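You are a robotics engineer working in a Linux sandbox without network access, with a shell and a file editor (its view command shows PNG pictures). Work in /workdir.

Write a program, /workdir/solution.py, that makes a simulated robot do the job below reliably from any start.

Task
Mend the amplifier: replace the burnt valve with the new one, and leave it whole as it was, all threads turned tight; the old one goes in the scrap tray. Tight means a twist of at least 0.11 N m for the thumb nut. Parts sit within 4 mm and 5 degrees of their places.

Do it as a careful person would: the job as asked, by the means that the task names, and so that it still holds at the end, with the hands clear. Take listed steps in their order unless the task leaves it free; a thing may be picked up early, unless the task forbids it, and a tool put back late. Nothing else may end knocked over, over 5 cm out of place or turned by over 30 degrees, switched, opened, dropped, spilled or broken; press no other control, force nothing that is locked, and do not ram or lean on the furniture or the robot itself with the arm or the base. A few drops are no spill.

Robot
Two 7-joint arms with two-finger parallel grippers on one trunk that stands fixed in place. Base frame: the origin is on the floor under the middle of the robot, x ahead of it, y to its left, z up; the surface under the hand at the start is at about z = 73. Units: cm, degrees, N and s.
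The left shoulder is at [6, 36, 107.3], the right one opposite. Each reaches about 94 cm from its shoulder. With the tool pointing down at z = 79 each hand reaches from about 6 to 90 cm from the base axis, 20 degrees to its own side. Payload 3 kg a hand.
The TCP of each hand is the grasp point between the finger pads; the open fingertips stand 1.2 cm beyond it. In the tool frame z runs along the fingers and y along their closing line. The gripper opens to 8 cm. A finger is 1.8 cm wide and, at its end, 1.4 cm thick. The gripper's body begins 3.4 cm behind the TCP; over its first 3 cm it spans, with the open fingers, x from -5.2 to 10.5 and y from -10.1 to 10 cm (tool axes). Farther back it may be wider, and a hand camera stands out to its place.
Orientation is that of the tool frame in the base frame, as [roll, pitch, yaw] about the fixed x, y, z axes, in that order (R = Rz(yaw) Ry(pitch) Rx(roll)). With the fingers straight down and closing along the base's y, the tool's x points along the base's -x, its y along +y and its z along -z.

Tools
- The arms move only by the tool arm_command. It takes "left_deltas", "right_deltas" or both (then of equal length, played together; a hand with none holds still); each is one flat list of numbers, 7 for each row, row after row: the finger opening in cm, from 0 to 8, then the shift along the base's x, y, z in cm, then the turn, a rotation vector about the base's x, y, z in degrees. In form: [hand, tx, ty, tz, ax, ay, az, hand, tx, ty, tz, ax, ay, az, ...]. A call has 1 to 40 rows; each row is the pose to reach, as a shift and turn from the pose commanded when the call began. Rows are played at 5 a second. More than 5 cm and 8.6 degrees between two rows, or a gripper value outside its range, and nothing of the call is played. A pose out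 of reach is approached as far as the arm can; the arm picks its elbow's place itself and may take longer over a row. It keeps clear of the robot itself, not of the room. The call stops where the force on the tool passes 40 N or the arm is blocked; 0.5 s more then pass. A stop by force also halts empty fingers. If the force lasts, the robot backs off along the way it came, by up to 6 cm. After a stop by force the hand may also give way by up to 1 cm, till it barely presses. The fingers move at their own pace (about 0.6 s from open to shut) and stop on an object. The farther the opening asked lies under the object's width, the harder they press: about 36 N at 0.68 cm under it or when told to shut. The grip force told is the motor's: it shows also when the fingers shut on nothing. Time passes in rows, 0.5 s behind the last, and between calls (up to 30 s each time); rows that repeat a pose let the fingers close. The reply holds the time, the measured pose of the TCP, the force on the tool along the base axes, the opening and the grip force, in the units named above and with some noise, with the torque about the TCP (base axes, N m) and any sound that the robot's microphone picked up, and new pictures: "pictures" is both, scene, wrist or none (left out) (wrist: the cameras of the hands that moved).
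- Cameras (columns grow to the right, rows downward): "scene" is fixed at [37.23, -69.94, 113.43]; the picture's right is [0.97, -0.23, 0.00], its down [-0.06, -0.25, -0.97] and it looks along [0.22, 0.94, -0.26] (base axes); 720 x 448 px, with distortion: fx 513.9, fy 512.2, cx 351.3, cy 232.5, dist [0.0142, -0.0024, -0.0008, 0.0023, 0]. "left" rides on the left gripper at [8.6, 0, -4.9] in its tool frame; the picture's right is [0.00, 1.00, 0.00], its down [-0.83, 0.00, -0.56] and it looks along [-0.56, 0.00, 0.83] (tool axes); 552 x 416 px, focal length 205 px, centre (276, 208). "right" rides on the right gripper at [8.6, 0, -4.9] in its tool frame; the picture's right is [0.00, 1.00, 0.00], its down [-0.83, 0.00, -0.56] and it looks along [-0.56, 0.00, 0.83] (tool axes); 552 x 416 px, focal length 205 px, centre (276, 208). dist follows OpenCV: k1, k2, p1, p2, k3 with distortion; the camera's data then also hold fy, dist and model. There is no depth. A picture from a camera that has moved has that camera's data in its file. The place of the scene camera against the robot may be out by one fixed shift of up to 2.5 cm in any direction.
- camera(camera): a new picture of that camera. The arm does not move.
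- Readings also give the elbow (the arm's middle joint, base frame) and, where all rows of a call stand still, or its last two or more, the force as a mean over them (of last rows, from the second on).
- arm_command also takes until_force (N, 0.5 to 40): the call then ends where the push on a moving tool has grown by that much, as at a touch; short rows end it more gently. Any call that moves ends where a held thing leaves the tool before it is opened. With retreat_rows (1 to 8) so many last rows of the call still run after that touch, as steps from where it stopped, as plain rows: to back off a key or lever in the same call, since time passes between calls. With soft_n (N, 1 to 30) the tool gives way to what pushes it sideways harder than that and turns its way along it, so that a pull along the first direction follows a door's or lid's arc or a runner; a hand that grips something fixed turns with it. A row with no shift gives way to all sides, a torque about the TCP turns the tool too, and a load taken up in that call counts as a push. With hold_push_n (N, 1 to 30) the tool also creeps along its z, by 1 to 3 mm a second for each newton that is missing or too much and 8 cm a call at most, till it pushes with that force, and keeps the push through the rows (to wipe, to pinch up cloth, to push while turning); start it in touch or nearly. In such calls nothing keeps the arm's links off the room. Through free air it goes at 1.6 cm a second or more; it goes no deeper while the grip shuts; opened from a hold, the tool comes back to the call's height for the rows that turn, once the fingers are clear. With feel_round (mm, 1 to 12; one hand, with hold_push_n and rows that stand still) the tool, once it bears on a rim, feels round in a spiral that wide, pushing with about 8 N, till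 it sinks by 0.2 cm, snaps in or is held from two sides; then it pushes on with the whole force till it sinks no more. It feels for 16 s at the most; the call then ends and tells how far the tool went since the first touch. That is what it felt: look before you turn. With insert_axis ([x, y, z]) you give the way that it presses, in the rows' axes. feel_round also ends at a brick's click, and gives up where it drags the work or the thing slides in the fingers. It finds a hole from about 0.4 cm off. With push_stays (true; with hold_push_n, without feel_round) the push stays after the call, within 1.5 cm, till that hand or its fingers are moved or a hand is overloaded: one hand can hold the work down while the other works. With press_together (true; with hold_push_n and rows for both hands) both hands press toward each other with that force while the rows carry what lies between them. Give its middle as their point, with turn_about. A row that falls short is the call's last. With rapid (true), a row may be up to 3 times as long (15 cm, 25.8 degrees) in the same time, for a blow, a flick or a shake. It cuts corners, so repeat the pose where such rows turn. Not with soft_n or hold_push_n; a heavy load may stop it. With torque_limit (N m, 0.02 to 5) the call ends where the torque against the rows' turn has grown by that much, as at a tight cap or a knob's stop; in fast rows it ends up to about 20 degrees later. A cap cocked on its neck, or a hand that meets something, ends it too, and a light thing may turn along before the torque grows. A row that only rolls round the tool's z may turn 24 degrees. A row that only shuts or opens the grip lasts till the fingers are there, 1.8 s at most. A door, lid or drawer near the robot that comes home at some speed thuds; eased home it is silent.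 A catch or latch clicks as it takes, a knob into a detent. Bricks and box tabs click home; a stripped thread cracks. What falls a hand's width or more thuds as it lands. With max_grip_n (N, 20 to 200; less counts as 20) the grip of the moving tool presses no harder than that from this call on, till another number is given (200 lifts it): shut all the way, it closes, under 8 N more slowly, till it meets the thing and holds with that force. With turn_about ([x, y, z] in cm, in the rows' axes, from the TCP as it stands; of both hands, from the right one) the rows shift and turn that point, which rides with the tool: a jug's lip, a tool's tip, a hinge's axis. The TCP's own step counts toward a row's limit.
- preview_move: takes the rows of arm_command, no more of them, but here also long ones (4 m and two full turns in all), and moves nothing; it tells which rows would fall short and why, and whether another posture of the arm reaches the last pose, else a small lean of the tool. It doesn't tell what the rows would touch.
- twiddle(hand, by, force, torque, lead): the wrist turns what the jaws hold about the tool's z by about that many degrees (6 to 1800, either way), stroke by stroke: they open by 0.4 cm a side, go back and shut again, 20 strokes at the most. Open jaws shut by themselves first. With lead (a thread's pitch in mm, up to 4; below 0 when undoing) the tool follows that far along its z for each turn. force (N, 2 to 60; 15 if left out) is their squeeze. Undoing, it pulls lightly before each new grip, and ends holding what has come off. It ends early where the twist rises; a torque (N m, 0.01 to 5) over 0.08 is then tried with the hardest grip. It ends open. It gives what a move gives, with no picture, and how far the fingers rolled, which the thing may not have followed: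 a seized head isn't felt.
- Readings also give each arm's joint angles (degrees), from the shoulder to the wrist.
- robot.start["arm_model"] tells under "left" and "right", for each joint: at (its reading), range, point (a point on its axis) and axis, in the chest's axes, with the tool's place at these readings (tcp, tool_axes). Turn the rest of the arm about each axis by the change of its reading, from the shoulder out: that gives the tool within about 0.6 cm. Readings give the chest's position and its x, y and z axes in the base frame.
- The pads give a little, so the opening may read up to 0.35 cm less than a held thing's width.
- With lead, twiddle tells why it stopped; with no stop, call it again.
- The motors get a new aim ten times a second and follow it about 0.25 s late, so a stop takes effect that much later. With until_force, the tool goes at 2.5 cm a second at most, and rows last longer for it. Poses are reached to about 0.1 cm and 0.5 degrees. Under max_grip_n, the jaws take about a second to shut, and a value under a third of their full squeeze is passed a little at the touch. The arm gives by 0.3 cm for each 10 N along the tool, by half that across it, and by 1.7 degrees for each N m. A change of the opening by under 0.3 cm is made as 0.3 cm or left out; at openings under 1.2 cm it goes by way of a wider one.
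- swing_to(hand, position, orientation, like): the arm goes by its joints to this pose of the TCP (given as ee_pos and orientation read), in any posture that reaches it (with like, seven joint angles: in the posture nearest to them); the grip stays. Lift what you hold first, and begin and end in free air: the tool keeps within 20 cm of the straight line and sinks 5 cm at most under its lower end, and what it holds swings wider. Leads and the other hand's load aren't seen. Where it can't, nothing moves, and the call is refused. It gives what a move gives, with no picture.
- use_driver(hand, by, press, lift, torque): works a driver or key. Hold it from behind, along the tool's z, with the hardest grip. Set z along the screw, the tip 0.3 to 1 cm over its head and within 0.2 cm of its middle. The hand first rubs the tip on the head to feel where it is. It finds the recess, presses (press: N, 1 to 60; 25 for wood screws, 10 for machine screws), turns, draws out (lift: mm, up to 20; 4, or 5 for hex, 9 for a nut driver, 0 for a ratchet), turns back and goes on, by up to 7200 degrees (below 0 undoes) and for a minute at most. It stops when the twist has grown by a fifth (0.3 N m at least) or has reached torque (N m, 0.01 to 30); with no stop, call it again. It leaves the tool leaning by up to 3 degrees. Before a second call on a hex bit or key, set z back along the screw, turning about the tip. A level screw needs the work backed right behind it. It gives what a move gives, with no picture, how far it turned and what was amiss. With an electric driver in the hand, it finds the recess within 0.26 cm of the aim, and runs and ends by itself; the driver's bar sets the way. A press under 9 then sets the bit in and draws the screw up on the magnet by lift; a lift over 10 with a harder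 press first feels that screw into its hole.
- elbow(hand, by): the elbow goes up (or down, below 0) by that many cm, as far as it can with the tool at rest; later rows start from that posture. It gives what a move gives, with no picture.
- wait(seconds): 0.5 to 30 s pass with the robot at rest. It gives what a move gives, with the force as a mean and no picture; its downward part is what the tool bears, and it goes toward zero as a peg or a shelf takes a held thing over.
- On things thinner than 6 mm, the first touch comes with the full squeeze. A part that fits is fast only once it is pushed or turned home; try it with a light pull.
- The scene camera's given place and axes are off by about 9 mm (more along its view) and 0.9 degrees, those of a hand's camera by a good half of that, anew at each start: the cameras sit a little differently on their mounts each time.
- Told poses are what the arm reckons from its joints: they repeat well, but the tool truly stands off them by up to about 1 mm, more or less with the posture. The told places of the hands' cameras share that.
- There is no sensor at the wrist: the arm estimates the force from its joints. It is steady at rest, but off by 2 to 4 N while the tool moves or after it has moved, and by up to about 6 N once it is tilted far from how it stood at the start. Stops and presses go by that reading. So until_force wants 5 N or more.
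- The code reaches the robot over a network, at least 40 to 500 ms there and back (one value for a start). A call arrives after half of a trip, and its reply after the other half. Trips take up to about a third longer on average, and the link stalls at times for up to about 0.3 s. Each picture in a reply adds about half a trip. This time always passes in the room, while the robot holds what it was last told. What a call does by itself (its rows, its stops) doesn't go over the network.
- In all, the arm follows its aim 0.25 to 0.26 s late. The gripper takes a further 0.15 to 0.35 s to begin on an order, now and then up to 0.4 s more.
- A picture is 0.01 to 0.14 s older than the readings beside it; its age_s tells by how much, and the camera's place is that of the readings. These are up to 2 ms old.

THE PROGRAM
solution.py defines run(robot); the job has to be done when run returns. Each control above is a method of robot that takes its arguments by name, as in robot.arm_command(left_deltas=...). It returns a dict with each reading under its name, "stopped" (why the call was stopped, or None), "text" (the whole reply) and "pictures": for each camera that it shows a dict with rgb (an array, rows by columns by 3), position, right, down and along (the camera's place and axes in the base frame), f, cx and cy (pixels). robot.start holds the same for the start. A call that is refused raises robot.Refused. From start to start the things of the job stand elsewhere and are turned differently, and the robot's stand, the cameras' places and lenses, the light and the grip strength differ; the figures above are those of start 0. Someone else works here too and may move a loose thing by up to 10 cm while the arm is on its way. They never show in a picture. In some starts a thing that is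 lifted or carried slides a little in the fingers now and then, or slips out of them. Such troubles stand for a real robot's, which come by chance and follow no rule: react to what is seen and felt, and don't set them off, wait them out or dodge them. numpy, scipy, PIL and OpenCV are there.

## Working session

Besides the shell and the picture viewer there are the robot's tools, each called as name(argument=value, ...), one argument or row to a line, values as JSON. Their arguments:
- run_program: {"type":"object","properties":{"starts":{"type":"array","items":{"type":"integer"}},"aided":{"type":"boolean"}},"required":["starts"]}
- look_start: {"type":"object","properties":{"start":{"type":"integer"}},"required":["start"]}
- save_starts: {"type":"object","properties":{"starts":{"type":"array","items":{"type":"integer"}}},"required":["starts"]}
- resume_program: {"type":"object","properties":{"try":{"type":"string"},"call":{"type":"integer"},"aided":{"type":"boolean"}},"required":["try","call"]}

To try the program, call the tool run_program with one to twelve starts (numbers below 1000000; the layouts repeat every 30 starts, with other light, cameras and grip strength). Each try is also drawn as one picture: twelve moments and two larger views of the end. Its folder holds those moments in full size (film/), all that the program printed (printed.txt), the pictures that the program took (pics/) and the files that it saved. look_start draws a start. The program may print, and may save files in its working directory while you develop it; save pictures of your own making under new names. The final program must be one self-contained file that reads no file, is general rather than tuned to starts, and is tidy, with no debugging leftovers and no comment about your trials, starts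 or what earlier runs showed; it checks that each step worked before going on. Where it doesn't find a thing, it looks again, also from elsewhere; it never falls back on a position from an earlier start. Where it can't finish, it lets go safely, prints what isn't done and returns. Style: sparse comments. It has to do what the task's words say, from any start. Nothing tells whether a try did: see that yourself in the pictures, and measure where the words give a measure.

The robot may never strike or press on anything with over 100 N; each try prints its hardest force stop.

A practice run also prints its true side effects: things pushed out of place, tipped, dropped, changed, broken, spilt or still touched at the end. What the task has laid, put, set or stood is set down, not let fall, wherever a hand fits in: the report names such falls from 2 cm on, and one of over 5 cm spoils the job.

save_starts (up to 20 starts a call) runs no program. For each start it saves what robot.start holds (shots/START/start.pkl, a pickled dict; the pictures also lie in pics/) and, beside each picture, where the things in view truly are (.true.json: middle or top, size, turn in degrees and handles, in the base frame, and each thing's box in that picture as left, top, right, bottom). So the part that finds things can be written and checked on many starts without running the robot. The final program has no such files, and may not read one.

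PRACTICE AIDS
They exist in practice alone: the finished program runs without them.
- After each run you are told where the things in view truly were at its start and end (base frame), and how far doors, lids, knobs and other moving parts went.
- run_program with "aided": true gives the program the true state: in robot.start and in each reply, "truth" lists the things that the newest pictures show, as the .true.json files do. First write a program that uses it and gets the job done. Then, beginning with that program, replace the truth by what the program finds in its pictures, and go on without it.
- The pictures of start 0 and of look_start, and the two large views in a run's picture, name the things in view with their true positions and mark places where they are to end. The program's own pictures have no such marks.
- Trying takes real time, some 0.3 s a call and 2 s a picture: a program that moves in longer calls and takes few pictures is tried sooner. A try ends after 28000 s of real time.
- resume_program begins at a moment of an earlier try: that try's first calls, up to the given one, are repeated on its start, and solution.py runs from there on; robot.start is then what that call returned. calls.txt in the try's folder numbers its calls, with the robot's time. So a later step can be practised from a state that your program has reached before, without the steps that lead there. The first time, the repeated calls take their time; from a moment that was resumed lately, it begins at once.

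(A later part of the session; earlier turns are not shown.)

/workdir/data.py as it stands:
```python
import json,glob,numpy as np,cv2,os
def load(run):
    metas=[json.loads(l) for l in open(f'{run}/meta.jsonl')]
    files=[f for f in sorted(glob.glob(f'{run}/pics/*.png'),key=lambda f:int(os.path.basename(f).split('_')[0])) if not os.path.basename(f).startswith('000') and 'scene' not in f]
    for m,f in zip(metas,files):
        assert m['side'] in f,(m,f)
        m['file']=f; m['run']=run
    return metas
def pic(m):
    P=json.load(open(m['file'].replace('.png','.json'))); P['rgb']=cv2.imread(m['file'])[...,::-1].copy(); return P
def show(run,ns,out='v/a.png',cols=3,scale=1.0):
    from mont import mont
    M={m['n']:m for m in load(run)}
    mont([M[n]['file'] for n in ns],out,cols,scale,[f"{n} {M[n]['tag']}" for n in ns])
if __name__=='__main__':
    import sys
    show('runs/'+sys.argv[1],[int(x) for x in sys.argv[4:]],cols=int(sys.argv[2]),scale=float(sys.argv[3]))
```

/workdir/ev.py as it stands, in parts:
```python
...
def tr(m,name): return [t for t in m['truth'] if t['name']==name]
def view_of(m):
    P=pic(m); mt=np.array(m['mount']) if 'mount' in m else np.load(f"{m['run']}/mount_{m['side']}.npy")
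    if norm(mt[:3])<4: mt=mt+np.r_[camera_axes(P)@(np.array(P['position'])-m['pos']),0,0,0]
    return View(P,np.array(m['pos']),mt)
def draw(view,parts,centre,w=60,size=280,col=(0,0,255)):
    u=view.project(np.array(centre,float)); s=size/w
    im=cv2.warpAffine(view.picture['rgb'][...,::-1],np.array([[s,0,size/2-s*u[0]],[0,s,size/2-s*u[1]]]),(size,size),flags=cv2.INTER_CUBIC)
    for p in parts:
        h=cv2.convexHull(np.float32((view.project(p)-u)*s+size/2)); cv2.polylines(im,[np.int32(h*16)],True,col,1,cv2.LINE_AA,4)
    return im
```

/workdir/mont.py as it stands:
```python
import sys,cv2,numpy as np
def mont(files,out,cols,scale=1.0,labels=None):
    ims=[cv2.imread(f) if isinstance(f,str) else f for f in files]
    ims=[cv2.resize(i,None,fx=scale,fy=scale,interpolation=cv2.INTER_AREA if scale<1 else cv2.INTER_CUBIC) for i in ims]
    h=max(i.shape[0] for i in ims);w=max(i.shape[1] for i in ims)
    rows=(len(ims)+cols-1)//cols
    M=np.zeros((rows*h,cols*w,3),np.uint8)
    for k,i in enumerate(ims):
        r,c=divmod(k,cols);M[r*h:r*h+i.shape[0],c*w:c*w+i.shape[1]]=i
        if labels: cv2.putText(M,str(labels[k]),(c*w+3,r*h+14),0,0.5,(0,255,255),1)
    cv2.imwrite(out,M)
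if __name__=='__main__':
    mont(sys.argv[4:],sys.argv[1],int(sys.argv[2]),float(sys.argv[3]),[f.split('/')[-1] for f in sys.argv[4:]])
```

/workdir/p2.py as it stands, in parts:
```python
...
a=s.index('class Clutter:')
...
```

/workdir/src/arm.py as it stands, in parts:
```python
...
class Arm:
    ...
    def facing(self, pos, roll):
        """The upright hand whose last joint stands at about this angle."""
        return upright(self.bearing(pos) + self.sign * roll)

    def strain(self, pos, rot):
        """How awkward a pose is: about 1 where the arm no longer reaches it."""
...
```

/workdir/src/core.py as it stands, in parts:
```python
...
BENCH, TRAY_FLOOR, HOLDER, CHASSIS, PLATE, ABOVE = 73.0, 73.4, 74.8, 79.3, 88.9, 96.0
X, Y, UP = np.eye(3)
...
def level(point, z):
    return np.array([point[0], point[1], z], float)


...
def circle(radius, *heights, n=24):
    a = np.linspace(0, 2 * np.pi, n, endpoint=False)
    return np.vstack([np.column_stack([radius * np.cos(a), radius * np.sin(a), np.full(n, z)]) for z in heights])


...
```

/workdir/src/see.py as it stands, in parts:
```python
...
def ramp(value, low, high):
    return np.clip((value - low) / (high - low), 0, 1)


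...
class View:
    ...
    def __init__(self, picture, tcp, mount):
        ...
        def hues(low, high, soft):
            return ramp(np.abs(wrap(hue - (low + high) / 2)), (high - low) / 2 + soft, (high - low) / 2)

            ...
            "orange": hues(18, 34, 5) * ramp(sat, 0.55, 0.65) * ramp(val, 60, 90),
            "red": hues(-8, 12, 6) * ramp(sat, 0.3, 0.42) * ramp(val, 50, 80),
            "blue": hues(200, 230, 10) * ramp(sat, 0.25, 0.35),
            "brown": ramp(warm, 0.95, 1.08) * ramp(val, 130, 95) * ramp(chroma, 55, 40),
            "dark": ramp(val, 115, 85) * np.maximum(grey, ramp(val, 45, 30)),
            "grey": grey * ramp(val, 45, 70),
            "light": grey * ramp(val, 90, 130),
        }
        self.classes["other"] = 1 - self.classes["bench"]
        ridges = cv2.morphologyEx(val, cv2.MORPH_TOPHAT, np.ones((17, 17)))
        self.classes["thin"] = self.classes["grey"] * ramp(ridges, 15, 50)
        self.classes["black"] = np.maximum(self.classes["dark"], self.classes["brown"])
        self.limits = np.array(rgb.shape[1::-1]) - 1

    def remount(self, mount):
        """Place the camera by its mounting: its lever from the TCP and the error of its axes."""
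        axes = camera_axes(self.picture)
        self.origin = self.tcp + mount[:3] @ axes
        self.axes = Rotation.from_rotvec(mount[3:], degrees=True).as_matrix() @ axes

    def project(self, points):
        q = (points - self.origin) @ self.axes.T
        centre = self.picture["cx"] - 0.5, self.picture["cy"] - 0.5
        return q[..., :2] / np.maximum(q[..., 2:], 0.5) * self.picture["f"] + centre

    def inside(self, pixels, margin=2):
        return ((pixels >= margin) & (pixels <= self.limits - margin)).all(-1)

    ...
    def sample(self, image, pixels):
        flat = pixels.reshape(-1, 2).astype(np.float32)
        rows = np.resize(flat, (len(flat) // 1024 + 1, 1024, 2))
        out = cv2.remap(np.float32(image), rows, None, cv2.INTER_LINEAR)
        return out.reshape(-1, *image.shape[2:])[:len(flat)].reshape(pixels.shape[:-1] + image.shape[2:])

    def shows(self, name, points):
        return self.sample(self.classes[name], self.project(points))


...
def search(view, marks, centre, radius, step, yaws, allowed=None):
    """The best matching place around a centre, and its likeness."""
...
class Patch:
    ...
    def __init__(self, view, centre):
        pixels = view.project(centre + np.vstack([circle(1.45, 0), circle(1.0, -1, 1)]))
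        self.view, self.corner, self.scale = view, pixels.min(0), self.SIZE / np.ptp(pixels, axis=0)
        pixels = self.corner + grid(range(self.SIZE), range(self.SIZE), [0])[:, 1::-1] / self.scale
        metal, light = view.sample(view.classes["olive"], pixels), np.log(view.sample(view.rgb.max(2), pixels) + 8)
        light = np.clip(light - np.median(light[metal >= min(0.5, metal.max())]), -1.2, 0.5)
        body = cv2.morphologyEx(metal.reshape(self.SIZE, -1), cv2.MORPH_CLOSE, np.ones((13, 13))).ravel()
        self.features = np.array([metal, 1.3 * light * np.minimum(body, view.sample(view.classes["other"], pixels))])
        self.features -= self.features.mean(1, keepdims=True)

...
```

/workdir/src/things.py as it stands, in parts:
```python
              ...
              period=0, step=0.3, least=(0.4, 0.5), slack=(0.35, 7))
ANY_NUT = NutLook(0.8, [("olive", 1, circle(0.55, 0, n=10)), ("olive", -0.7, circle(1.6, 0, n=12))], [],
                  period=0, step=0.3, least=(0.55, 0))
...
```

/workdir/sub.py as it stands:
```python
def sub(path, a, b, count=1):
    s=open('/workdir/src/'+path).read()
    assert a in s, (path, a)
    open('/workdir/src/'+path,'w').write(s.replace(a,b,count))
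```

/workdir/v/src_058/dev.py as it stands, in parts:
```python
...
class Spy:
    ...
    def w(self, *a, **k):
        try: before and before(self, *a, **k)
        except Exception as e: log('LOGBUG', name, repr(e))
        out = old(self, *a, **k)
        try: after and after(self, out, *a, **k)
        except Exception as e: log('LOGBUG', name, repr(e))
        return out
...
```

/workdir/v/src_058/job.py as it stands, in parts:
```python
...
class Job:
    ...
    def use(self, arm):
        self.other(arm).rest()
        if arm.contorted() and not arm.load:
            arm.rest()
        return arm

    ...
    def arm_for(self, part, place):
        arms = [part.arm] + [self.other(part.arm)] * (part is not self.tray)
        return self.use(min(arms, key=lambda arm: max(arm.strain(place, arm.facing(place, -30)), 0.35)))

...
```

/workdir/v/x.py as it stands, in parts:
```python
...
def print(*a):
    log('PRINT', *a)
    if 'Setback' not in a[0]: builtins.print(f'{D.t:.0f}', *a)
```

```bash
cd /workdir && cat t60.py && cat ev.py && cat t57.py && cat src/dev.py && cat inj.py e23.py && ls runs | tail -30
```

```text
from ev import *
G0={}; exec(''.join(open(f'v/src_058/{f}.py').read() for f in ('core','room','see','things')),G0)
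R=[];W=[]
for run in sorted(glob.glob('runs/05[0689]_*')):
    M=load(run)
    for m in M[::3]:
        nuts=[t for t in tr(m,'thumb nut') if t['tilt']==0]; H=tr(m,'valve holder')
        if not nuts and not H or m['tag'].startswith(('rough',)): continue
        try: v=view_of(m); v0=G0['View'](v.picture,v.tcp,np.array(m['mount']))
        except Exception: continue
        def get(p):
            px=v.project(p)
            if v.inside(px,10).all() and px[:,1].max()<300: return [x.shows(c,p).mean() for c in ('olive','brass') for x in (v0,v)]
        for t in nuts:
            g=get(np.array(t['centre'])+.65*UP+circle(.6,0))
            if g and g[0]>.6: R.append((run[5:],m['n'],m['tag'][:8],t['centre'][2],*g))
        for h in H:
            g=get(level(h['centre'],74.8)+circle(2.1,0))
            if g and g[0]>.3: W.append(g)
A=np.array([r[4:] for r in R]); W=np.array(W)
print(len(A),'olive loss pct',np.percentile(A[:,0]-A[:,1],(50,90,97,99,99.7,100)).round(2),'brass',np.percentile(A[:,2]-A[:,3],(50,90,97,99,99.7,100)).round(2))
print(len(W),'wood olive after',np.percentile(W[:,1],(25,50,75,90)).round(2))
for r in sorted(R,key=lambda r:r[5]-r[4])[:14]: print(r[:4],np.round(r[4:],2))
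import runpy,sys,time
from data import *
from mont import mont
G={}
exec(''.join(open(f'src/{f}.py').read() for f in ('core','room','see','things','arm','job')),G)
globals().update({k:v for k,v in G.items() if not k.startswith('__')})
def tr(m,name): return [t for t in m['truth'] if t['name']==name]
def view_of(m):
    P=pic(m); mt=np.array(m['mount']) if 'mount' in m else np.load(f"{m['run']}/mount_{m['side']}.npy")
    if norm(mt[:3])<4: mt=mt+np.r_[camera_axes(P)@(np.array(P['position'])-m['pos']),0,0,0]
    return View(P,np.array(m['pos']),mt)
def draw(view,parts,centre,w=60,size=280,col=(0,0,255)):
    u=view.project(np.array(centre,float)); s=size/w
    im=cv2.warpAffine(view.picture['rgb'][...,::-1],np.array([[s,0,size/2-s*u[0]],[0,s,size/2-s*u[1]]]),(size,size),flags=cv2.INTER_CUBIC)
    for p in parts:
        h=cv2.convexHull(np.float32((view.project(p)-u)*s+size/2)); cv2.polylines(im,[np.int32(h*16)],True,col,1,cv2.LINE_AA,4)
    return im
from ev import *
import re
exec(open('t50.py').read().split("for run,n,c in")[0].split('from ev import *')[1])
for run in sorted(glob.glob('runs/05[16]_*')):
    run=run[5:]; L=open(f'runs/{run}/log.txt').read().split('\n'); M={m['n']:m for m in load('runs/'+run)}; done=[]
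    for i,l in enumerate(L):
        m=re.search(r'#(\d+) inspect \d \S+ (\[.*?\])',l)
        if not m: continue
        p=np.array(eval(m[2])); n=int(m[1])
        nxt=' '.join(L[i+1:i+8]).split('inspect')[0]
        if 'no hand could' not in nxt and 'met something' not in nxt or any(norm(p-q)<1 for q in done): continue
        done.append(p)
        while M[n]['tag'].startswith('inspect'): n-=1
        try:
            J,A,v,nut,log=replay(run,n); J.cage.berth=None; [setattr(q,"near",np.array([40,0,74.])) for q in J.nuts]
            seen=J.spot(A,v,nut,p,2.5); views=[v]
            seen=J.inspect(A,views,seen,J.in_the_way(A,views,nut,seen)); obs=J.in_the_way(A,views,nut,seen)
            t=time.time(); R=A.ranked(seen.look.grasps,seen.hand_pose,obs); t=time.time()-t
            ok=[(k,g,c) for k,g in enumerate(R[:40]) for c in [clearance(obs,carry(seen.hand_pose(g),hand(g.opening)))] if c>-0.3]
            k,g,c=ok[0] if ok else (None,None,None)
            print(run,n,A.amp.local(seen.pos).round(1),'nohand' if 'no hand' in nxt else 'met', g and (k,round(g.cost,2),round(A.strain(*split(seen.hand_pose(g))),2),round(c,2)),'t%.1f'%t)
        except Exception as e: print(run,n,p,repr(e)[:60])


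# ---- development logging ----
import json, time, traceback, builtins, pickle, sys
LOG = open('log.txt', 'w'); META = open('meta.jsonl', 'w')
class D: t = 0.0; n = 0; truth = []; calls = 0; job = None; pv = 0; step = -1
def log(*a): builtins.print(f'{D.t:6.0f} c{D.calls}', *a, file=LOG, flush=True)
def print(*a): log('PRINT', *a); builtins.print(f'{D.t:.0f}', *a)
def r1(x, k=2): return np.round(np.array(x, float), k).tolist()
def tru(name, p):
    name = {'new valve': 'valve'}.get(name, name)
    T = [t for t in D.truth if t['name'] == name and 'centre' in t]
    return min(T, key=lambda t: norm(np.array(t['centre']) - p)) if T else None
class Spy:
    def __init__(s, robot):
        s.r = robot; s.start = dict(robot.start); s.Refused = robot.Refused
        if 'STATES' in globals():
            P = dict(rgb=np.zeros((8, 8, 3), np.uint8), position=np.zeros(3), right=X, down=Y, along=UP); s.start['pictures'] = dict(left=P, right=P)
    def __getattr__(s, name):
        def call(**k):
            D.calls += 1
            try: r = getattr(s.r, name)(**k)
            except s.Refused as e: log('REFUSED', name, str(e)[:200]); raise
            D.t = r.get('time_s', D.t)
            side = k.get('hand') or ('left' if 'left_deltas' in k else 'right')
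            heard = [l for l in r['text'].split('\n') if l.startswith('heard')]
            if heard: log('  ', heard)
            D.grip = r.get(side + '_gripper_force')
            if r.get('stopped'): log('   stop', side, r.get(side + '_ee_pos'), r['stopped'][r['stopped'].find(':') + 2:][:70].replace('the force on the tool changed by as much as was asked; the commanded p', 'touch'))
            if name == 'twiddle': log('   twiddle', r['text'][r['text'].find('fingers rolled'):].replace('\n', '; ')[:150], r[side + '_ee_pos'])
            if name == 'preview_move' and (D.pv < 2 or 'every row' not in r['text']): D.pv += 1; log('   preview', r['text'][:130].replace('\n', '; '), sorted(r) if D.pv == 1 else '')
            if name in ('swing_to',): log('   swing', k['hand'])
            if name == 'camera':
                D.n += 1; D.truth = r.get('truth', [])
                A = getattr(D.job, k['camera'], None)
                if A:
                    f = sys._getframe(1); tag = []
                    while f and len(tag) < 3:
                        if f.f_code.co_name not in ('look', 'w', 'call'): tag.append(f.f_code.co_name)
                        f = f.f_back
                    builtins.print(json.dumps(dict(n=D.n, call=D.calls, tag='<'.join(tag), side=A.side, pos=A.pos.tolist(), rot=A.rot.tolist(), gap=A.gap, q=A.joints, mount=A.mount.tolist(),
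                        amp=A.amp and [*A.amp.xy, A.amp.yaw], load=A.load and A.load.part.name, lpose=A.load and A.load.pose.tolist(), fitted=[p.fitted for p in D.job.nuts + [D.job.cage]], truth=D.truth)), file=META, flush=True)
            return r
        return call
def wrap_fn(cls, name, after=None, before=None):
    old = getattr(cls, name)
    def w(self, *a, **k):
        try: before and before(self, *a, **k)
        except Exception as e: log('LOGBUG', name, repr(e))
        out = old(self, *a, **k)
        try: after and after(self, out, *a, **k)
        except Exception as e: log('LOGBUG', name, repr(e))
        return out
    setattr(cls, name, w)
def lname(look): return next((k for k, v in globals().items() if v is look), '?')
def said(name, seen):
    if not seen: return 'none'
    t = tru(name, seen.pos)
    s = f'{lname(seen.look)} {r1(seen.pos)} yaw {seen.place.yaw:.1f} share {seen.share:.2f}'
    return s + (f" | err {r1(seen.pos[:2] - t['centre'][:2])} z {t['centre'][2]} yaw {t['yaw']} tilt {t['tilt']}" if t else '')
NAMES = dict(CAGE='valve cage', DAMPER='valve damper', TRAY='scrap tray', VALVE='valve', BURNT='burnt valve')
def parts(j): return j.nuts + [j.cage, j.damper, j.burnt, j.valve, j.tray]
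def pl(p): return p and [*map(float, p.xy), p.yaw]
def state(j):
    S = dict(call=D.calls, t=D.t, step=D.step, socket=j.socket, arms=[[A.mount.tolist(), pl(A.amp), A.opening] for A in (j.left, j.right)],
             parts=[[p.fitted, None if p.near is None else list(map(float, p.near)), pl(p.berth), float(p.yaw), p.astray] for p in parts(j)])
    with open('state.jsonl', 'a') as f: f.write(json.dumps(S) + '\n')
def restore(j, S):
    P = lambda x: x and Place(x, x[2])
    j.socket = S['socket']; D.step = S['step'] - 1
    for A, (m, a, o) in zip((j.left, j.right), S['arms']): A.mount, A.amp, A.opening = np.array(m), P(a), o
    for p, (f, n, b, y, *a) in zip(parts(j), S['parts']): p.fitted, p.near, p.berth, p.yaw, p.astray = f, n and np.array(n), P(b), y, a[0] if a else p is j.cage and 'ASTRAY' in globals()
    steps = j.steps()[S['step']:]; j.steps = lambda: steps
def at_step(j, step, *w):
    D.step += 1; log('STEP', D.step, *[getattr(x, 'name', getattr(x, 'side', '')) for x in w]); state(j)
wrap_fn(Job, 'attempt', before=at_step)
wrap_fn(Job, 'settle', after=lambda j, o: state(j))
wrap_fn(Job, 'calibrate', after=lambda j, o, A: log('  mount', r1(A.mount), 'amp', r1([*A.amp.xy, A.amp.yaw]), (tru('valve cage', 0) or {}).get('centre')))
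wrap_fn(Job, 'find', after=lambda j, o, p: log(f'  #{D.n} find', o[0].side, said(p.name, o[2])))
wrap_fn(Job, 'find_fallen', after=lambda j, o, p: log(f'  #{D.n} fallen', o[0].side, said(p.name, o[2]), 'up', r1(o[2].pose[:3, 2]), 'x', r1(o[2].pose[:3, 0])))
wrap_fn(Part, 'spot_anyhow', after=lambda p, o, *a: log(f'  #{D.n} anyhow', r1(o.pos, 1), round(o.share, 2)))
wrap_fn(Job, 'turn_over', after=lambda j, o: log('  turned over', j.right.joints))
wrap_fn(Job, 'drag_clear', after=lambda j, o, p, A, *a: log('  dragged', p.name, r1(A.pos), r1(p.near)))
wrap_fn(Job, 'slide_clear', after=lambda j, o, p, A, *a: log('  slid', p.name, r1(A.pos), r1(A.rot[:, 1]), r1(p.near)))
wrap_fn(Job, 'inspect', after=lambda j, o, *a: log(f'  #{D.n} inspect', [L is o.look for L in RESTING_NUTS].index(True), said('thumb nut', o)))
wrap_fn(Job, 'free_place', after=lambda j, o, A, l, *a: log(f'  #{D.n} berth', r1(o.xy, 1), o.yaw))
wrap_fn(Sighting, 'again', after=lambda s, o, v: log(f'  #{D.n} again', said(NAMES.get(lname(s.look), 'thumb nut'), o)))
def after_hold(j, o, A, v):
    l = A.load
    if not l or not l.look.slack: return
    t = tru(l.part.name, A.pos)
    ang = lambda P: round(float(np.degrees(np.arctan2(P[0, 2], -P[2, 2]))), 1)
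    log(f'  #{D.n} hold', 'SLID' if o else '', 'pose', r1(l.pose[:3, 3]), ang(l.pose), 'now', D.held is not None and (r1((inv(A.pose) @ D.held)[:3, 3]), ang(inv(A.pose) @ D.held)),
        *(['| true', r1(A.rot.T @ (t['centre'] - A.pos)), 'tilt', t['tilt']] if t else []))
wrap_fn(TumbledCage, 'held', after=lambda s, o, v, p: (setattr(D, 'held', o), log('  swing', r1(Rotation.from_matrix((inv(p) @ o)[:3, :3]).as_rotvec(degrees=True)), 'up', r1(o[:3, 2]), r1(s.BOX.likeness(v, o[None, :3, 3], o[None, :3, :3])))))
wrap_fn(CageLook, 'held', after=lambda s, o, v, p: setattr(D, 'held', o))
wrap_fn(Look, 'held', after=lambda s, o, v, p: setattr(D, 'held', o))
wrap_fn(Job, 'check_hold', after=after_hold)
def after_move(A, o, *a, **k):
    if not o and differ(A.pose, frame(A.aim, A.aim_rot), 0.3, 1.2): log('   resid', A.side, r1(A.pos - A.aim), r1(Rotation.from_matrix(A.rot @ A.aim_rot.T).as_rotvec(degrees=True), 1), r1(A.aim, 0), 'q', A.joints)
wrap_fn(Arm, 'move', after=after_move)
def after_go(A, o, *a, **k):
    c = A.contorted()
    if c != getattr(A, 'was', False) and c: log('   POSTURE', A.side, c, r1(A.pos, 0), A.joints)
    A.was = c
wrap_fn(Arm, 'play', after=after_go)
wrap_fn(Arm, 'firm_stroke', after=lambda A, o, ax: log('  firm', o, 'after', round(wrap(heading(A.stroke_start(-1, ax)[:, 1]) - heading(A.rot[:, 1]) - 150) + 150), 'gap', A.gap, 'grip', D.grip))
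wrap_fn(Arm, 'touch', after=lambda A, o, *a, **k: o is None and sys._getframe(2).f_code.co_name not in ('unscrew',) and log('   no touch', r1(A.pos)))
wrap_fn(Arm, 'release', before=lambda A, o: sys._getframe(2).f_code.co_name == 'grip' and log('  bad grip', A.gap))
wrap_fn(Arm, 'grip', after=lambda A, o, l: log('  grip', A.side, l.part.name, A.gap, D.grip, r1(A.pos), 'handy' if l.grasp.handy else (r1(l.grasp.pose[:3, 3], 1), 'z', r1(A.rot[:, 2]), 'turn', round(np.degrees(Rotation.from_matrix(l.grasp.turn).magnitude())))))
_search = search
def search(view, marks, *a, **k):
    out = _search(view, marks, *a, **k)
    f = sys._getframe(1).f_code.co_name
    if f in ('check_amp', 'rough_amp', 'set_on_stud'): log(f'  #{D.n}', f, r1(out[0].xy - a[0][:2]), round(out[0].yaw, 1), 'alike', round(out[1], 2))
    return out
_fit = fit
def fit(*a, **k):
    out = _fit(*a, **k); f = sys._getframe(1)
    if f.f_code.co_name == 'set_on_stud': log('   stud fit', r1(out[0] - f.f_locals['axis'][:2]), round(out[1], 2))
    return out
_run = run
def run(robot):
    init = Job.__init__
    def new(self, r):
        D.job = self; init(self, r)
        if 'STATES' in globals():
            S = STATES[min(STATES, key=lambda t: abs(t - r.start['time_s']))]; D.calls = S['call']; D.t = r.start['time_s']; restore(self, S)
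    Job.__init__ = new
    try: (globals().get('experiment') or _run)(Spy(robot))
    except Exception: log(traceback.format_exc()); builtins.print(traceback.format_exc()[-150:])
    log('END', 'cpu', round(time.process_time()))
_finish = Job.finish
def finish(self):
    if self.right.amp and D.truth: self.check_amp(self.right); log('  NUTS', [(t['yaw'], t['centre'][2]) for t in D.truth if t['name'] == 'thumb nut'])
    _finish(self)
Job.finish = finish

# ---- practice only: drop injection ----
class I: plan = {}; gone = 0.0; at = None; rng = np.random.default_rng(); last = None
def arm_drop(A, o, load):
    todo = I.plan.get(load.part.name)
    I.gone, I.at = 0.0, None
    if todo and todo[0][0](A):
        I.at = I.rng.uniform(*todo[0][1]); log('  ARMED', load.part.name, round(I.at, 1))
wrap_fn(Arm, 'grip', after=arm_drop)
_play = Arm.play
def play(A, poses, **k):
    if A.load and I.at is not None:
        p = A.aim
        for i, (_, q, _r) in enumerate(poses):
            I.gone += norm(q - p); p = q
            if I.gone > I.at:
                load, A.load, I.at = A.load, None, None; I.plan[load.part.name].pop(0)
                wide = load.grasp.width + 2.5
                rest = (poses[i:] + [poses[-1]] * 3)[:3]
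                _play(A, poses[:i] + [(wide, q, r) for _, q, r in rest])
                load.part.near, load.part.astray, I.last = A.pos, True, load.part
                log('  DROPPED', load.part.name, r1(A.pos, 1), 'local', r1(A.amp.local(A.pos), 1))
                raise Setback(f"the {load.part.name} slipped out of the fingers")
    return _play(A, poses, **k)
Arm.play = play
def experiment(robot):
    job = Job(robot); R = I.rng
    for s in job.steps():
        name = getattr(s[2], 'name', '')
        p = {'thumb nut': 0.3, 'valve cage': 0.7, 'valve damper': 0.3, 'new valve': 0.3}.get(name, 0)
        if name == 'thumb nut' and s[2].arm is job.right and s[1] == job.take_off: p = 0.6
        I.plan = {name: [(lambda A: True, (2.5, 12 if name == 'new valve' else 19))]} if R.random() < p else {}
        if not job.attempt(*s[1:]): print('FAILED', s[0]); break
    I.plan = {}
    job.attempt(job.finish) or job.attempt(job.let_go)
def print(*a):
    log('PRINT', *a)
    if 'Setback' not in a[0]: builtins.print(f'{D.t:.0f}', *a)
056_start141
056_start142
056_start47
056_start58
056_start73
057_start140
058_start145
058_start147
058_start150
058_start151
058_start152
058_start153
058_start154
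058_start155
058_start169
058_start175
058_start47
058_start83
059_start156
059_start157
059_start158
059_start159
059_start160
059_start161
059_start162
059_start163
059_start164
059_start165
059_start166
059_start167
```

```bash
cd /workdir; diff -r v/src_058 src
```

```text
diff -r v/src_058/arm.py src/arm.py
149c149,150
<         return self.pos[2] if self.move(level(self.aim, z), step=step, until_force=force) else None
---
>         stopped = self.move(level(self.aim, z), step=step, until_force=force)
>         return self.pos[2] if stopped or self.pos[2] > z + 0.25 else None
diff -r v/src_058/core.py src/core.py
13c13
< BENCH, TRAY_FLOOR, CHASSIS, PLATE, ABOVE = 73.0, 73.4, 79.3, 88.9, 96.0
---
> BENCH, TRAY_FLOOR, HOLDER, CHASSIS, PLATE, ABOVE = 73.0, 73.4, 74.8, 79.3, 88.9, 96.0
diff -r v/src_058/see.py src/see.py
38a39
>         wood = hues(24, 36.5, 3) * ramp(sat, 0.28, 0.34) * ramp(sat, 0.63, 0.56)
42,43c43,44
<             "brass": np.maximum(glare, hues(40, 60, 5) * ramp(sat, 0.28, 0.42) * ramp(val, 45, 100)),
<             "olive": np.maximum(glare, hues(37, 68, 8) * ramp(sat, 0.2, 0.55) * ramp(val, 20, 50)),
---
>             "brass": np.maximum(glare, hues(40, 60, 5) * ramp(sat, 0.28, 0.42) * ramp(val, 45, 100)) * (1 - wood),
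>             "olive": np.maximum(glare, hues(37, 68, 8) * ramp(sat, 0.2, 0.55) * ramp(val, 20, 50)) * (1 - wood),
diff -r v/src_058/things.py src/things.py
144a145,150
> class TrayLook(Look):
>     def again(self, view, seen):
>         """From close above, the hand's shadow hides much of the tray's outline."""
>         return Look.again(self._replace(least=(0.4, 0.25)), view, seen)
> 
> 
179c185
<     floor = next((known for known in (BENCH, CHASSIS, PLATE) if abs(floor - known) < 0.7), floor)
---
>     floor = next((known for known in (BENCH, HOLDER, CHASSIS, PLATE) if abs(floor - known) < 0.7), floor)
270,273c276,279
< TRAY = Look(3.2, [("orange", 1, np.vstack([border(5.8, 3.8, 0), border(5.2, 3.2, 0)])),
<                   ("orange", -0.5, border(6.9, 4.9, 0))],
<             [np.vstack([corners(6.25, 3.6, 0, -3.1), corners(5.6, 4.25, 0, -3.1)])],
<             colours=("orange",), least=(0.4, 0.45))
---
> TRAY = TrayLook(3.2, [("orange", 1, np.vstack([border(5.8, 3.8, 0), border(5.2, 3.2, 0)])),
>                       ("orange", -0.5, border(6.9, 4.9, 0))],
>                 [np.vstack([corners(6.25, 3.6, 0, -3.1), corners(5.6, 4.25, 0, -3.1)])],
>                 colours=("orange",), least=(0.4, 0.45))
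```

```bash
cd /workdir && python3 - <<'E'
from sub import sub
sub('see.py','''        wood = hues(24, 36.5, 3) * ramp(sat, 0.28, 0.34) * ramp(sat, 0.63, 0.56)
''','''        wood = self.wide(hues(24, 36.5, 3) * ramp(sat, 0.28, 0.34) * ramp(sat, 0.63, 0.56))
''')
sub('see.py','''ramp(val, 45, 100)) * (1 - wood),''','''ramp(val, 45, 100)),''')
sub('see.py','''ramp(val, 20, 50)) * (1 - wood),''','''ramp(val, 20, 50)),''')
sub('see.py','''        self.classes["other"] = 1 - self.classes["bench"]
''','''        self.classes["other"] = 1 - self.classes["bench"]
        self.classes["nut"] = self.classes["olive"] * (1 - wood)
''')
sub('see.py','''    def remount(self, mount):''','''    def wide(self, image):
        """The image without those patches that are no larger than a nut on the bench."""
        _, labels, stats, _ = cv2.connectedComponentsWithStats(np.uint8(image > 0.3))
        areas = stats[:, cv2.CC_STAT_AREA] * ((self.origin[2] - BENCH) / self.picture["f"]) ** 2
        return image * (areas[labels] > 7)

    def remount(self, mount):''')
sub('see.py','''view.sample(view.classes["olive"], pixels), np.log''','''view.sample(view.classes["nut"], pixels), np.log''')
sub('things.py','''[("olive", 1, circle(0.55, 0, n=10)), ("olive", -0.7, circle(1.6, 0, n=12))]''','''[("nut", 1, circle(0.55, 0, n=10)), ("nut", -0.7, circle(1.6, 0, n=12))]''')
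sub('job.py','''        return self.use(min(arms, key=lambda arm: max(arm.strain(place, arm.facing(place, -30)), 0.35)))''','''        return self.use(min(arms, key=lambda arm: max(arm.strain(level(place, 76), arm.facing(place, -30)), 0.35)))''')
E
cat > t61.py <<'E'
from ev import *
R=[];W=[]
for run in sorted(glob.glob('runs/05[0689]_*')):
    M=load(run)
    for m in M[::3]:
        nuts=[t for t in tr(m,'thumb nut') if t['centre'][2]<80]; H=tr(m,'valve holder')
        if not nuts and not H or m['tag'].startswith(('rough',)): continue
        try: v=view_of(m)
        except Exception: continue
        def get(p):
            px=v.project(p)
            if v.inside(px,10).all() and px[:,1].max()<300: return [v.shows(c,p).mean() for c in ('olive','nut')]
        for t in nuts:
            g=get(np.array(t['centre'])+.3*UP+circle(.6,0))
            if g and g[0]>.6: R.append((run[5:],m['n'],m['tag'][:8],t['centre'][2],*g))
        for h in H:
            g=get(level(h['centre'],74.8)+circle(2.1,0))
            if g and g[0]>.3: W.append(g)
A=np.array([r[4:] for r in R]); W=np.array(W)
print(len(A),'olive loss pct',np.percentile(A[:,0]-A[:,1],(50,90,97,99,99.7,100)).round(2))
print(len(W),'wood olive after',np.percentile(W[:,1],(25,50,75,90)).round(2))
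for r in sorted(R,key=lambda r:r[5]-r[4])[:14]: print(r[:4],np.round(r[4:],2))
E
time python3 t61.py; cat t50.py | head -30
```

```text
2286 olive loss pct [0.   0.   0.04 0.21 0.49 0.87]
885 wood olive after [0.   0.01 0.2  0.38]
('059_start166', 64, 'close_in', 73.6) [1.   0.13]
('059_start164', 142, 'close_on', 73.6) [0.99 0.39]
('050_start83', 244, 'close_in', 73.6) [0.97 0.4 ]
('050_start83', 568, 'close_in', 73.6) [0.96 0.41]
('050_start83', 370, 'close_in', 73.6) [0.97 0.43]
('059_start160', 139, 'close_in', 75.5) [1.   0.49]
('050_start83', 157, 'close_in', 73.6) [0.96 0.46]
('050_start83', 274, 'close_in', 73.6) [0.95 0.46]
('050_start83', 190, 'close_in', 73.6) [0.94 0.47]
('050_start83', 652, 'close_in', 73.6) [0.95 0.49]
('050_start83', 46, 'close_in', 73.6) [0.92 0.46]
('050_start83', 595, 'close_in', 73.6) [0.95 0.5 ]
('050_start83', 127, 'close_in', 73.6) [0.91 0.46]
('050_start83', 892, 'close_in', 73.6) [0.95 0.52]
# replay plan_grasp offline on logged views: RUN n_first n_views
from ev import *
class Stop(Exception): pass
def replay(run,n0):
    M={m['n']:m for m in load('runs/'+run)}; m=M[n0]
    J=Job.__new__(Job); arms={}
    for side in ('left','right'):
        A=Arm.__new__(Arm); A.side=side; A.sign=1 if side=='left' else -1; A.shoulder=np.array([6,36*A.sign]); A.amp=Place(m['amp'],m['amp'][2]); A.load=None; arms[side]=A
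    A=arms[m['side']]; J.left,J.right=arms['left'],arms['right']
    J.nuts=[Part('n',ANY_NUT,NUT_BODY,A,(x,y,0,PLATE)) for x,y,_ in sorted(STUDS,key=lambda s:-s[1])]; J.cage=Part('c',CAGE,CAGE_BODY,A,(0,0,-90,79.2)); J.tray=None
    for p,f in zip(J.nuts,m['fitted']): p.fitted=f
    J.decoys=[]; J.convincing=.6; k=[n0]
    def look(): k[0]+=1; return view_of(M[min(k[0],n0+2)])
    A.look=look; A.reaches=lambda *a:True; A.travel=lambda *a: log.append(a); log=[]; J.use=lambda a:a
    def touch(z): raise Stop
    A.touch=touch
    return J,A,view_of(m),next(p for p in J.nuts if not p.fitted),log
for run,n,c in (('051_start132',51,(71.3,-13.6)),('051_start47',55,(69.1,-7.1)),('051_start47',31,(66.3,-1.5)),('051_start47',64,(66.3,-7.6)),('051_start73',47,(53.4,-10.7)),('051_start132',165,(57.3,-14.5))):
    J,A,v,nut,log=replay(run,n); t=time.time()
    seen=J.spot(A,v,nut,level(c,74),2.5); print(run,n,seen.pos.round(2),seen.floor)
    for tries in (0,1):
        J,A,v,nut,log=replay(run,n); nut.tried=[np.eye(4)]*2*tries
        try:
            s,g=J.plan_grasp(nut,A,[v],seen); P=s.hand_pose(g); print('   grasp',s.pos.round(2),round(s.share,2),g.cost,P[:3,3].round(2),P[:3,2].round(2),P[:3,1].round(2))
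        except Stop as e:
            import traceback; f=[f for f,_ in traceback.walk_tb(e.__traceback__) if f.f_code.co_name=='drag_clear'][0].f_locals
            print('   drag',f['top'].round(2),f['pos'].round(2),f['rot'][:,1].round(2),f['shift'].round(1),round(clearance(f['obstacles'],carry(frame(f['pos'],f['rot']),hand(0))),2))
        except Setback as e: print('   ',e)
    print('   t',round(time.time()-t,1))
real	3m6.622s
user	2m46.195s
sys	0m3.283s
```

```bash
cd /workdir && cat > t62.py <<'E'
from ev import *
ims=[]
for run,n in (('059_start166',64),('059_start164',142),('050_start83',244),('059_start160',139),('059_start163',88),('059_start163',92)):
    m={m['n']:m for m in load('runs/'+run)}[n]; v=view_of(m)
    best=max((t for t in tr(m,'thumb nut') if t['centre'][2]<80),key=lambda t:(v.shows('olive',np.array(t['centre'])+.3*UP+circle(.6,0))-v.shows('nut',np.array(t['centre'])+.3*UP+circle(.6,0))).mean()+(abs(t['centre'][2]-75.4)<.2))
    c=np.array(best['centre']); a=draw(v,[],c,w=90,size=240)
    u=v.project(c); s=240/90; W=np.array([[s,0,120-s*u[0]],[0,s,120-s*u[1]]])
    col=[a]+[cv2.cvtColor(np.uint8(255*cv2.warpAffine(np.float32(v.classes[k]),W,(240,240))),cv2.COLOR_GRAY2BGR) for k in ('olive','nut')]
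    ims.append(np.vstack(col)); print(run,n,c)
cv2.imwrite('v/a.png',np.hstack(ims))
E
python3 t62.py
```

```text
059_start166 64 [61.4 -9.  73.6]
059_start164 142 [ 59.2 -13.6  73.6]
050_start83 244 [ 64.4 -23.6  73.6]
059_start160 139 [ 65.  -23.6  75.5]
059_start163 88 [ 54.1 -13.6  75.4]
059_start163 92 [ 54.1 -13.6  75.4]
```

View /workdir/v/a.png

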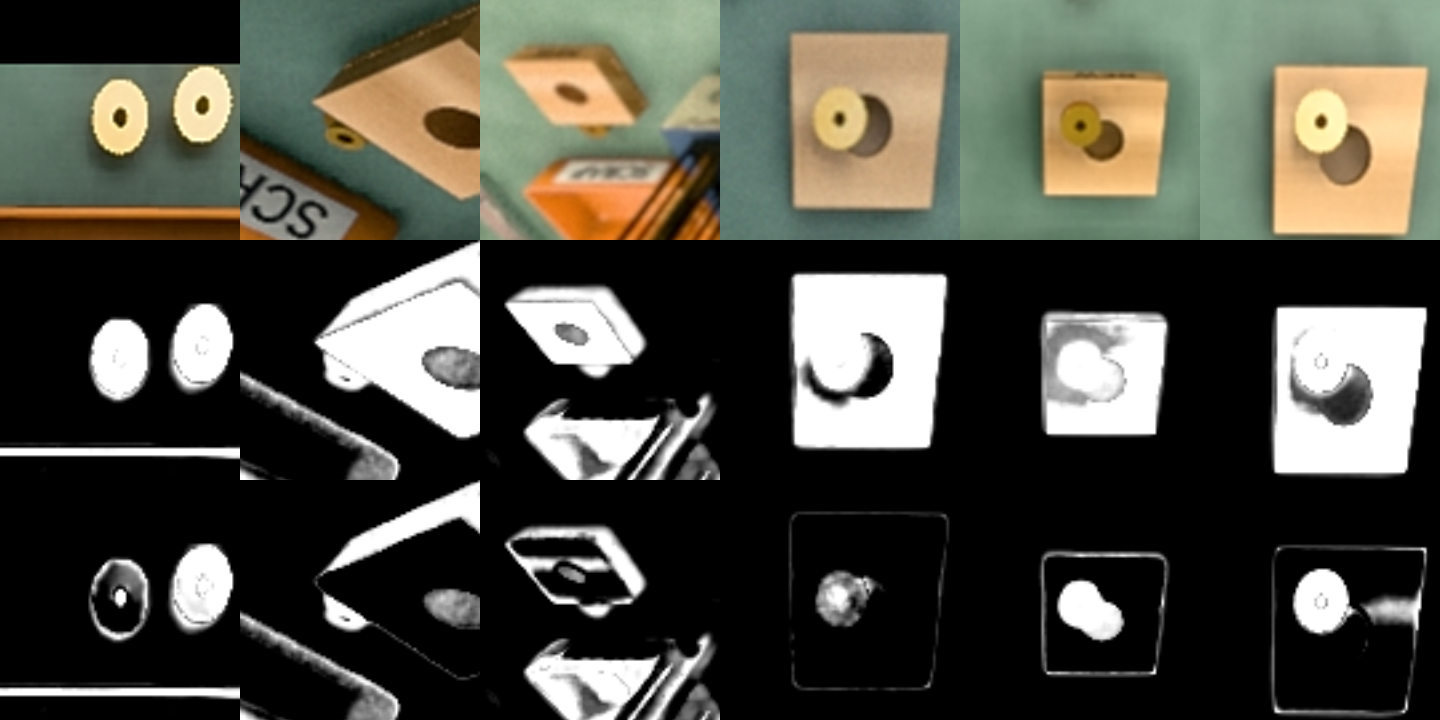

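```bash
cd /workdir && cat > t63.py <<'E'
from ev import *
import pickle
N=[];Hh=[]
for run in sorted(glob.glob('runs/05[0689]_*')):
    M=[m for m in load(run) if m['side']=='right' and not m['tag'].startswith('rough')]
    for m in M[::max(1,len(M)//14)]:
        nuts=[t for t in tr(m,'thumb nut') if t['centre'][2]<80]; H=tr(m,'valve holder')
        try: v=view_of(m)
        except Exception: continue
        def get(p):
            px=v.project(p)
            if v.inside(px,10).all() and px[:,1].max()<300:
                c=np.median(v.sample(v.rgb,px),0); return [*cv2.cvtColor(np.float32([[c]]),cv2.COLOR_RGB2HSV)[0,0],v.shows('nut',p).mean(),v.shows('olive',p).mean()]
        for t in nuts:
            g=get(np.array(t['centre'])+.3*UP+circle(.6,0))
            if g and g[4]>.6: N.append((run[5:],m['n'],*g))
        for h in H:
            g=get(level(h['centre'],74.8)+circle(.55,0)); w=get(level(h['centre'],74.8)+circle(2,0))
            if g and w and w[4]-w[3]>.3: Hh.append((run[5:],m['n'],*g,*w,search(v,ANY_NUT.marks,level(h['centre'],74.8),1,.3,[0])[1]))
pickle.dump((N,Hh),open('v/hole.pk','wb'))
A=np.array([r[2:] for r in N]);B=np.array([r[2:] for r in Hh])
np.set_printoptions(suppress=True,linewidth=150)
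P=(1,5,25,50,75,95,99)
print(len(A));print(np.percentile(A,P,axis=0).round(2));print(len(B));print(np.percentile(B,P,axis=0).round(2))
print((B[:,-1]>.55).mean(),(B[:,-1]>.85).mean()); print(np.percentile(B[B[:,-1]>.7],P,axis=0).round(2))
E
time python3 t63.py
```

```text
533
[[ 36.87   0.21  73.61   0.68   0.74]
 [ 39.94   0.29  94.27   0.87   0.88]
 [ 43.07   0.62 137.33   0.98   0.99]
 [ 44.91   0.78 160.97   1.     1.  ]
 [ 46.6    0.84 207.77   1.     1.  ]
 [ 51.23   0.91 274.1    1.     1.  ]
 [ 56.71   0.95 320.59   1.     1.  ]]
387
[[ 25.71   0.35  46.91   0.     0.01  26.3    0.33 165.15   0.     0.4    0.1 ]
 [ 30.35   0.44  60.47   0.     0.17  28.86   0.38 174.12   0.     0.49   0.23]
 [ 33.08   0.6   74.99   0.28   0.49  31.83   0.45 192.26   0.     0.71   0.48]
 [ 34.3    0.71  89.44   0.58   0.64  32.7    0.48 206.85   0.     0.89   0.67]
 [ 35.5    0.88 108.61   0.75   0.77  33.63   0.5  221.41   0.03   1.     0.8 ]
 [ 37.24   0.97 144.21   0.93   0.93  36.29   0.53 262.89   0.4    1.     0.93]
 [ 42.43   0.98 169.44   0.99   0.99  38.48   0.57 308.47   0.61   1.     0.97]]
0.6744186046511628 0.17829457364341086
[[ 29.61   0.35  55.87   0.     0.06  29.68   0.31 161.49   0.     0.4    0.7 ]
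 [ 31.21   0.4   63.38   0.1    0.27  31.17   0.35 173.29   0.     0.47   0.72]
 [ 34.67   0.7   72.61   0.69   0.71  32.44   0.47 185.95   0.     0.7    0.75]
 [ 35.46   0.82  81.27   0.76   0.77  33.31   0.49 198.04   0.     0.86   0.82]
 [ 36.27   0.89  97.13   0.86   0.86  33.98   0.5  212.57   0.08   0.98   0.9 ]
 [ 37.35   0.95 133.08   0.95   0.95  37.16   0.53 240.92   0.43   1.     0.95]
 [ 40.28   0.98 148.09   0.99   0.99  38.6    0.57 269.64   0.62   1.     1.  ]]
real	1m24.998s
user	0m55.158s
sys	0m1.309s
```

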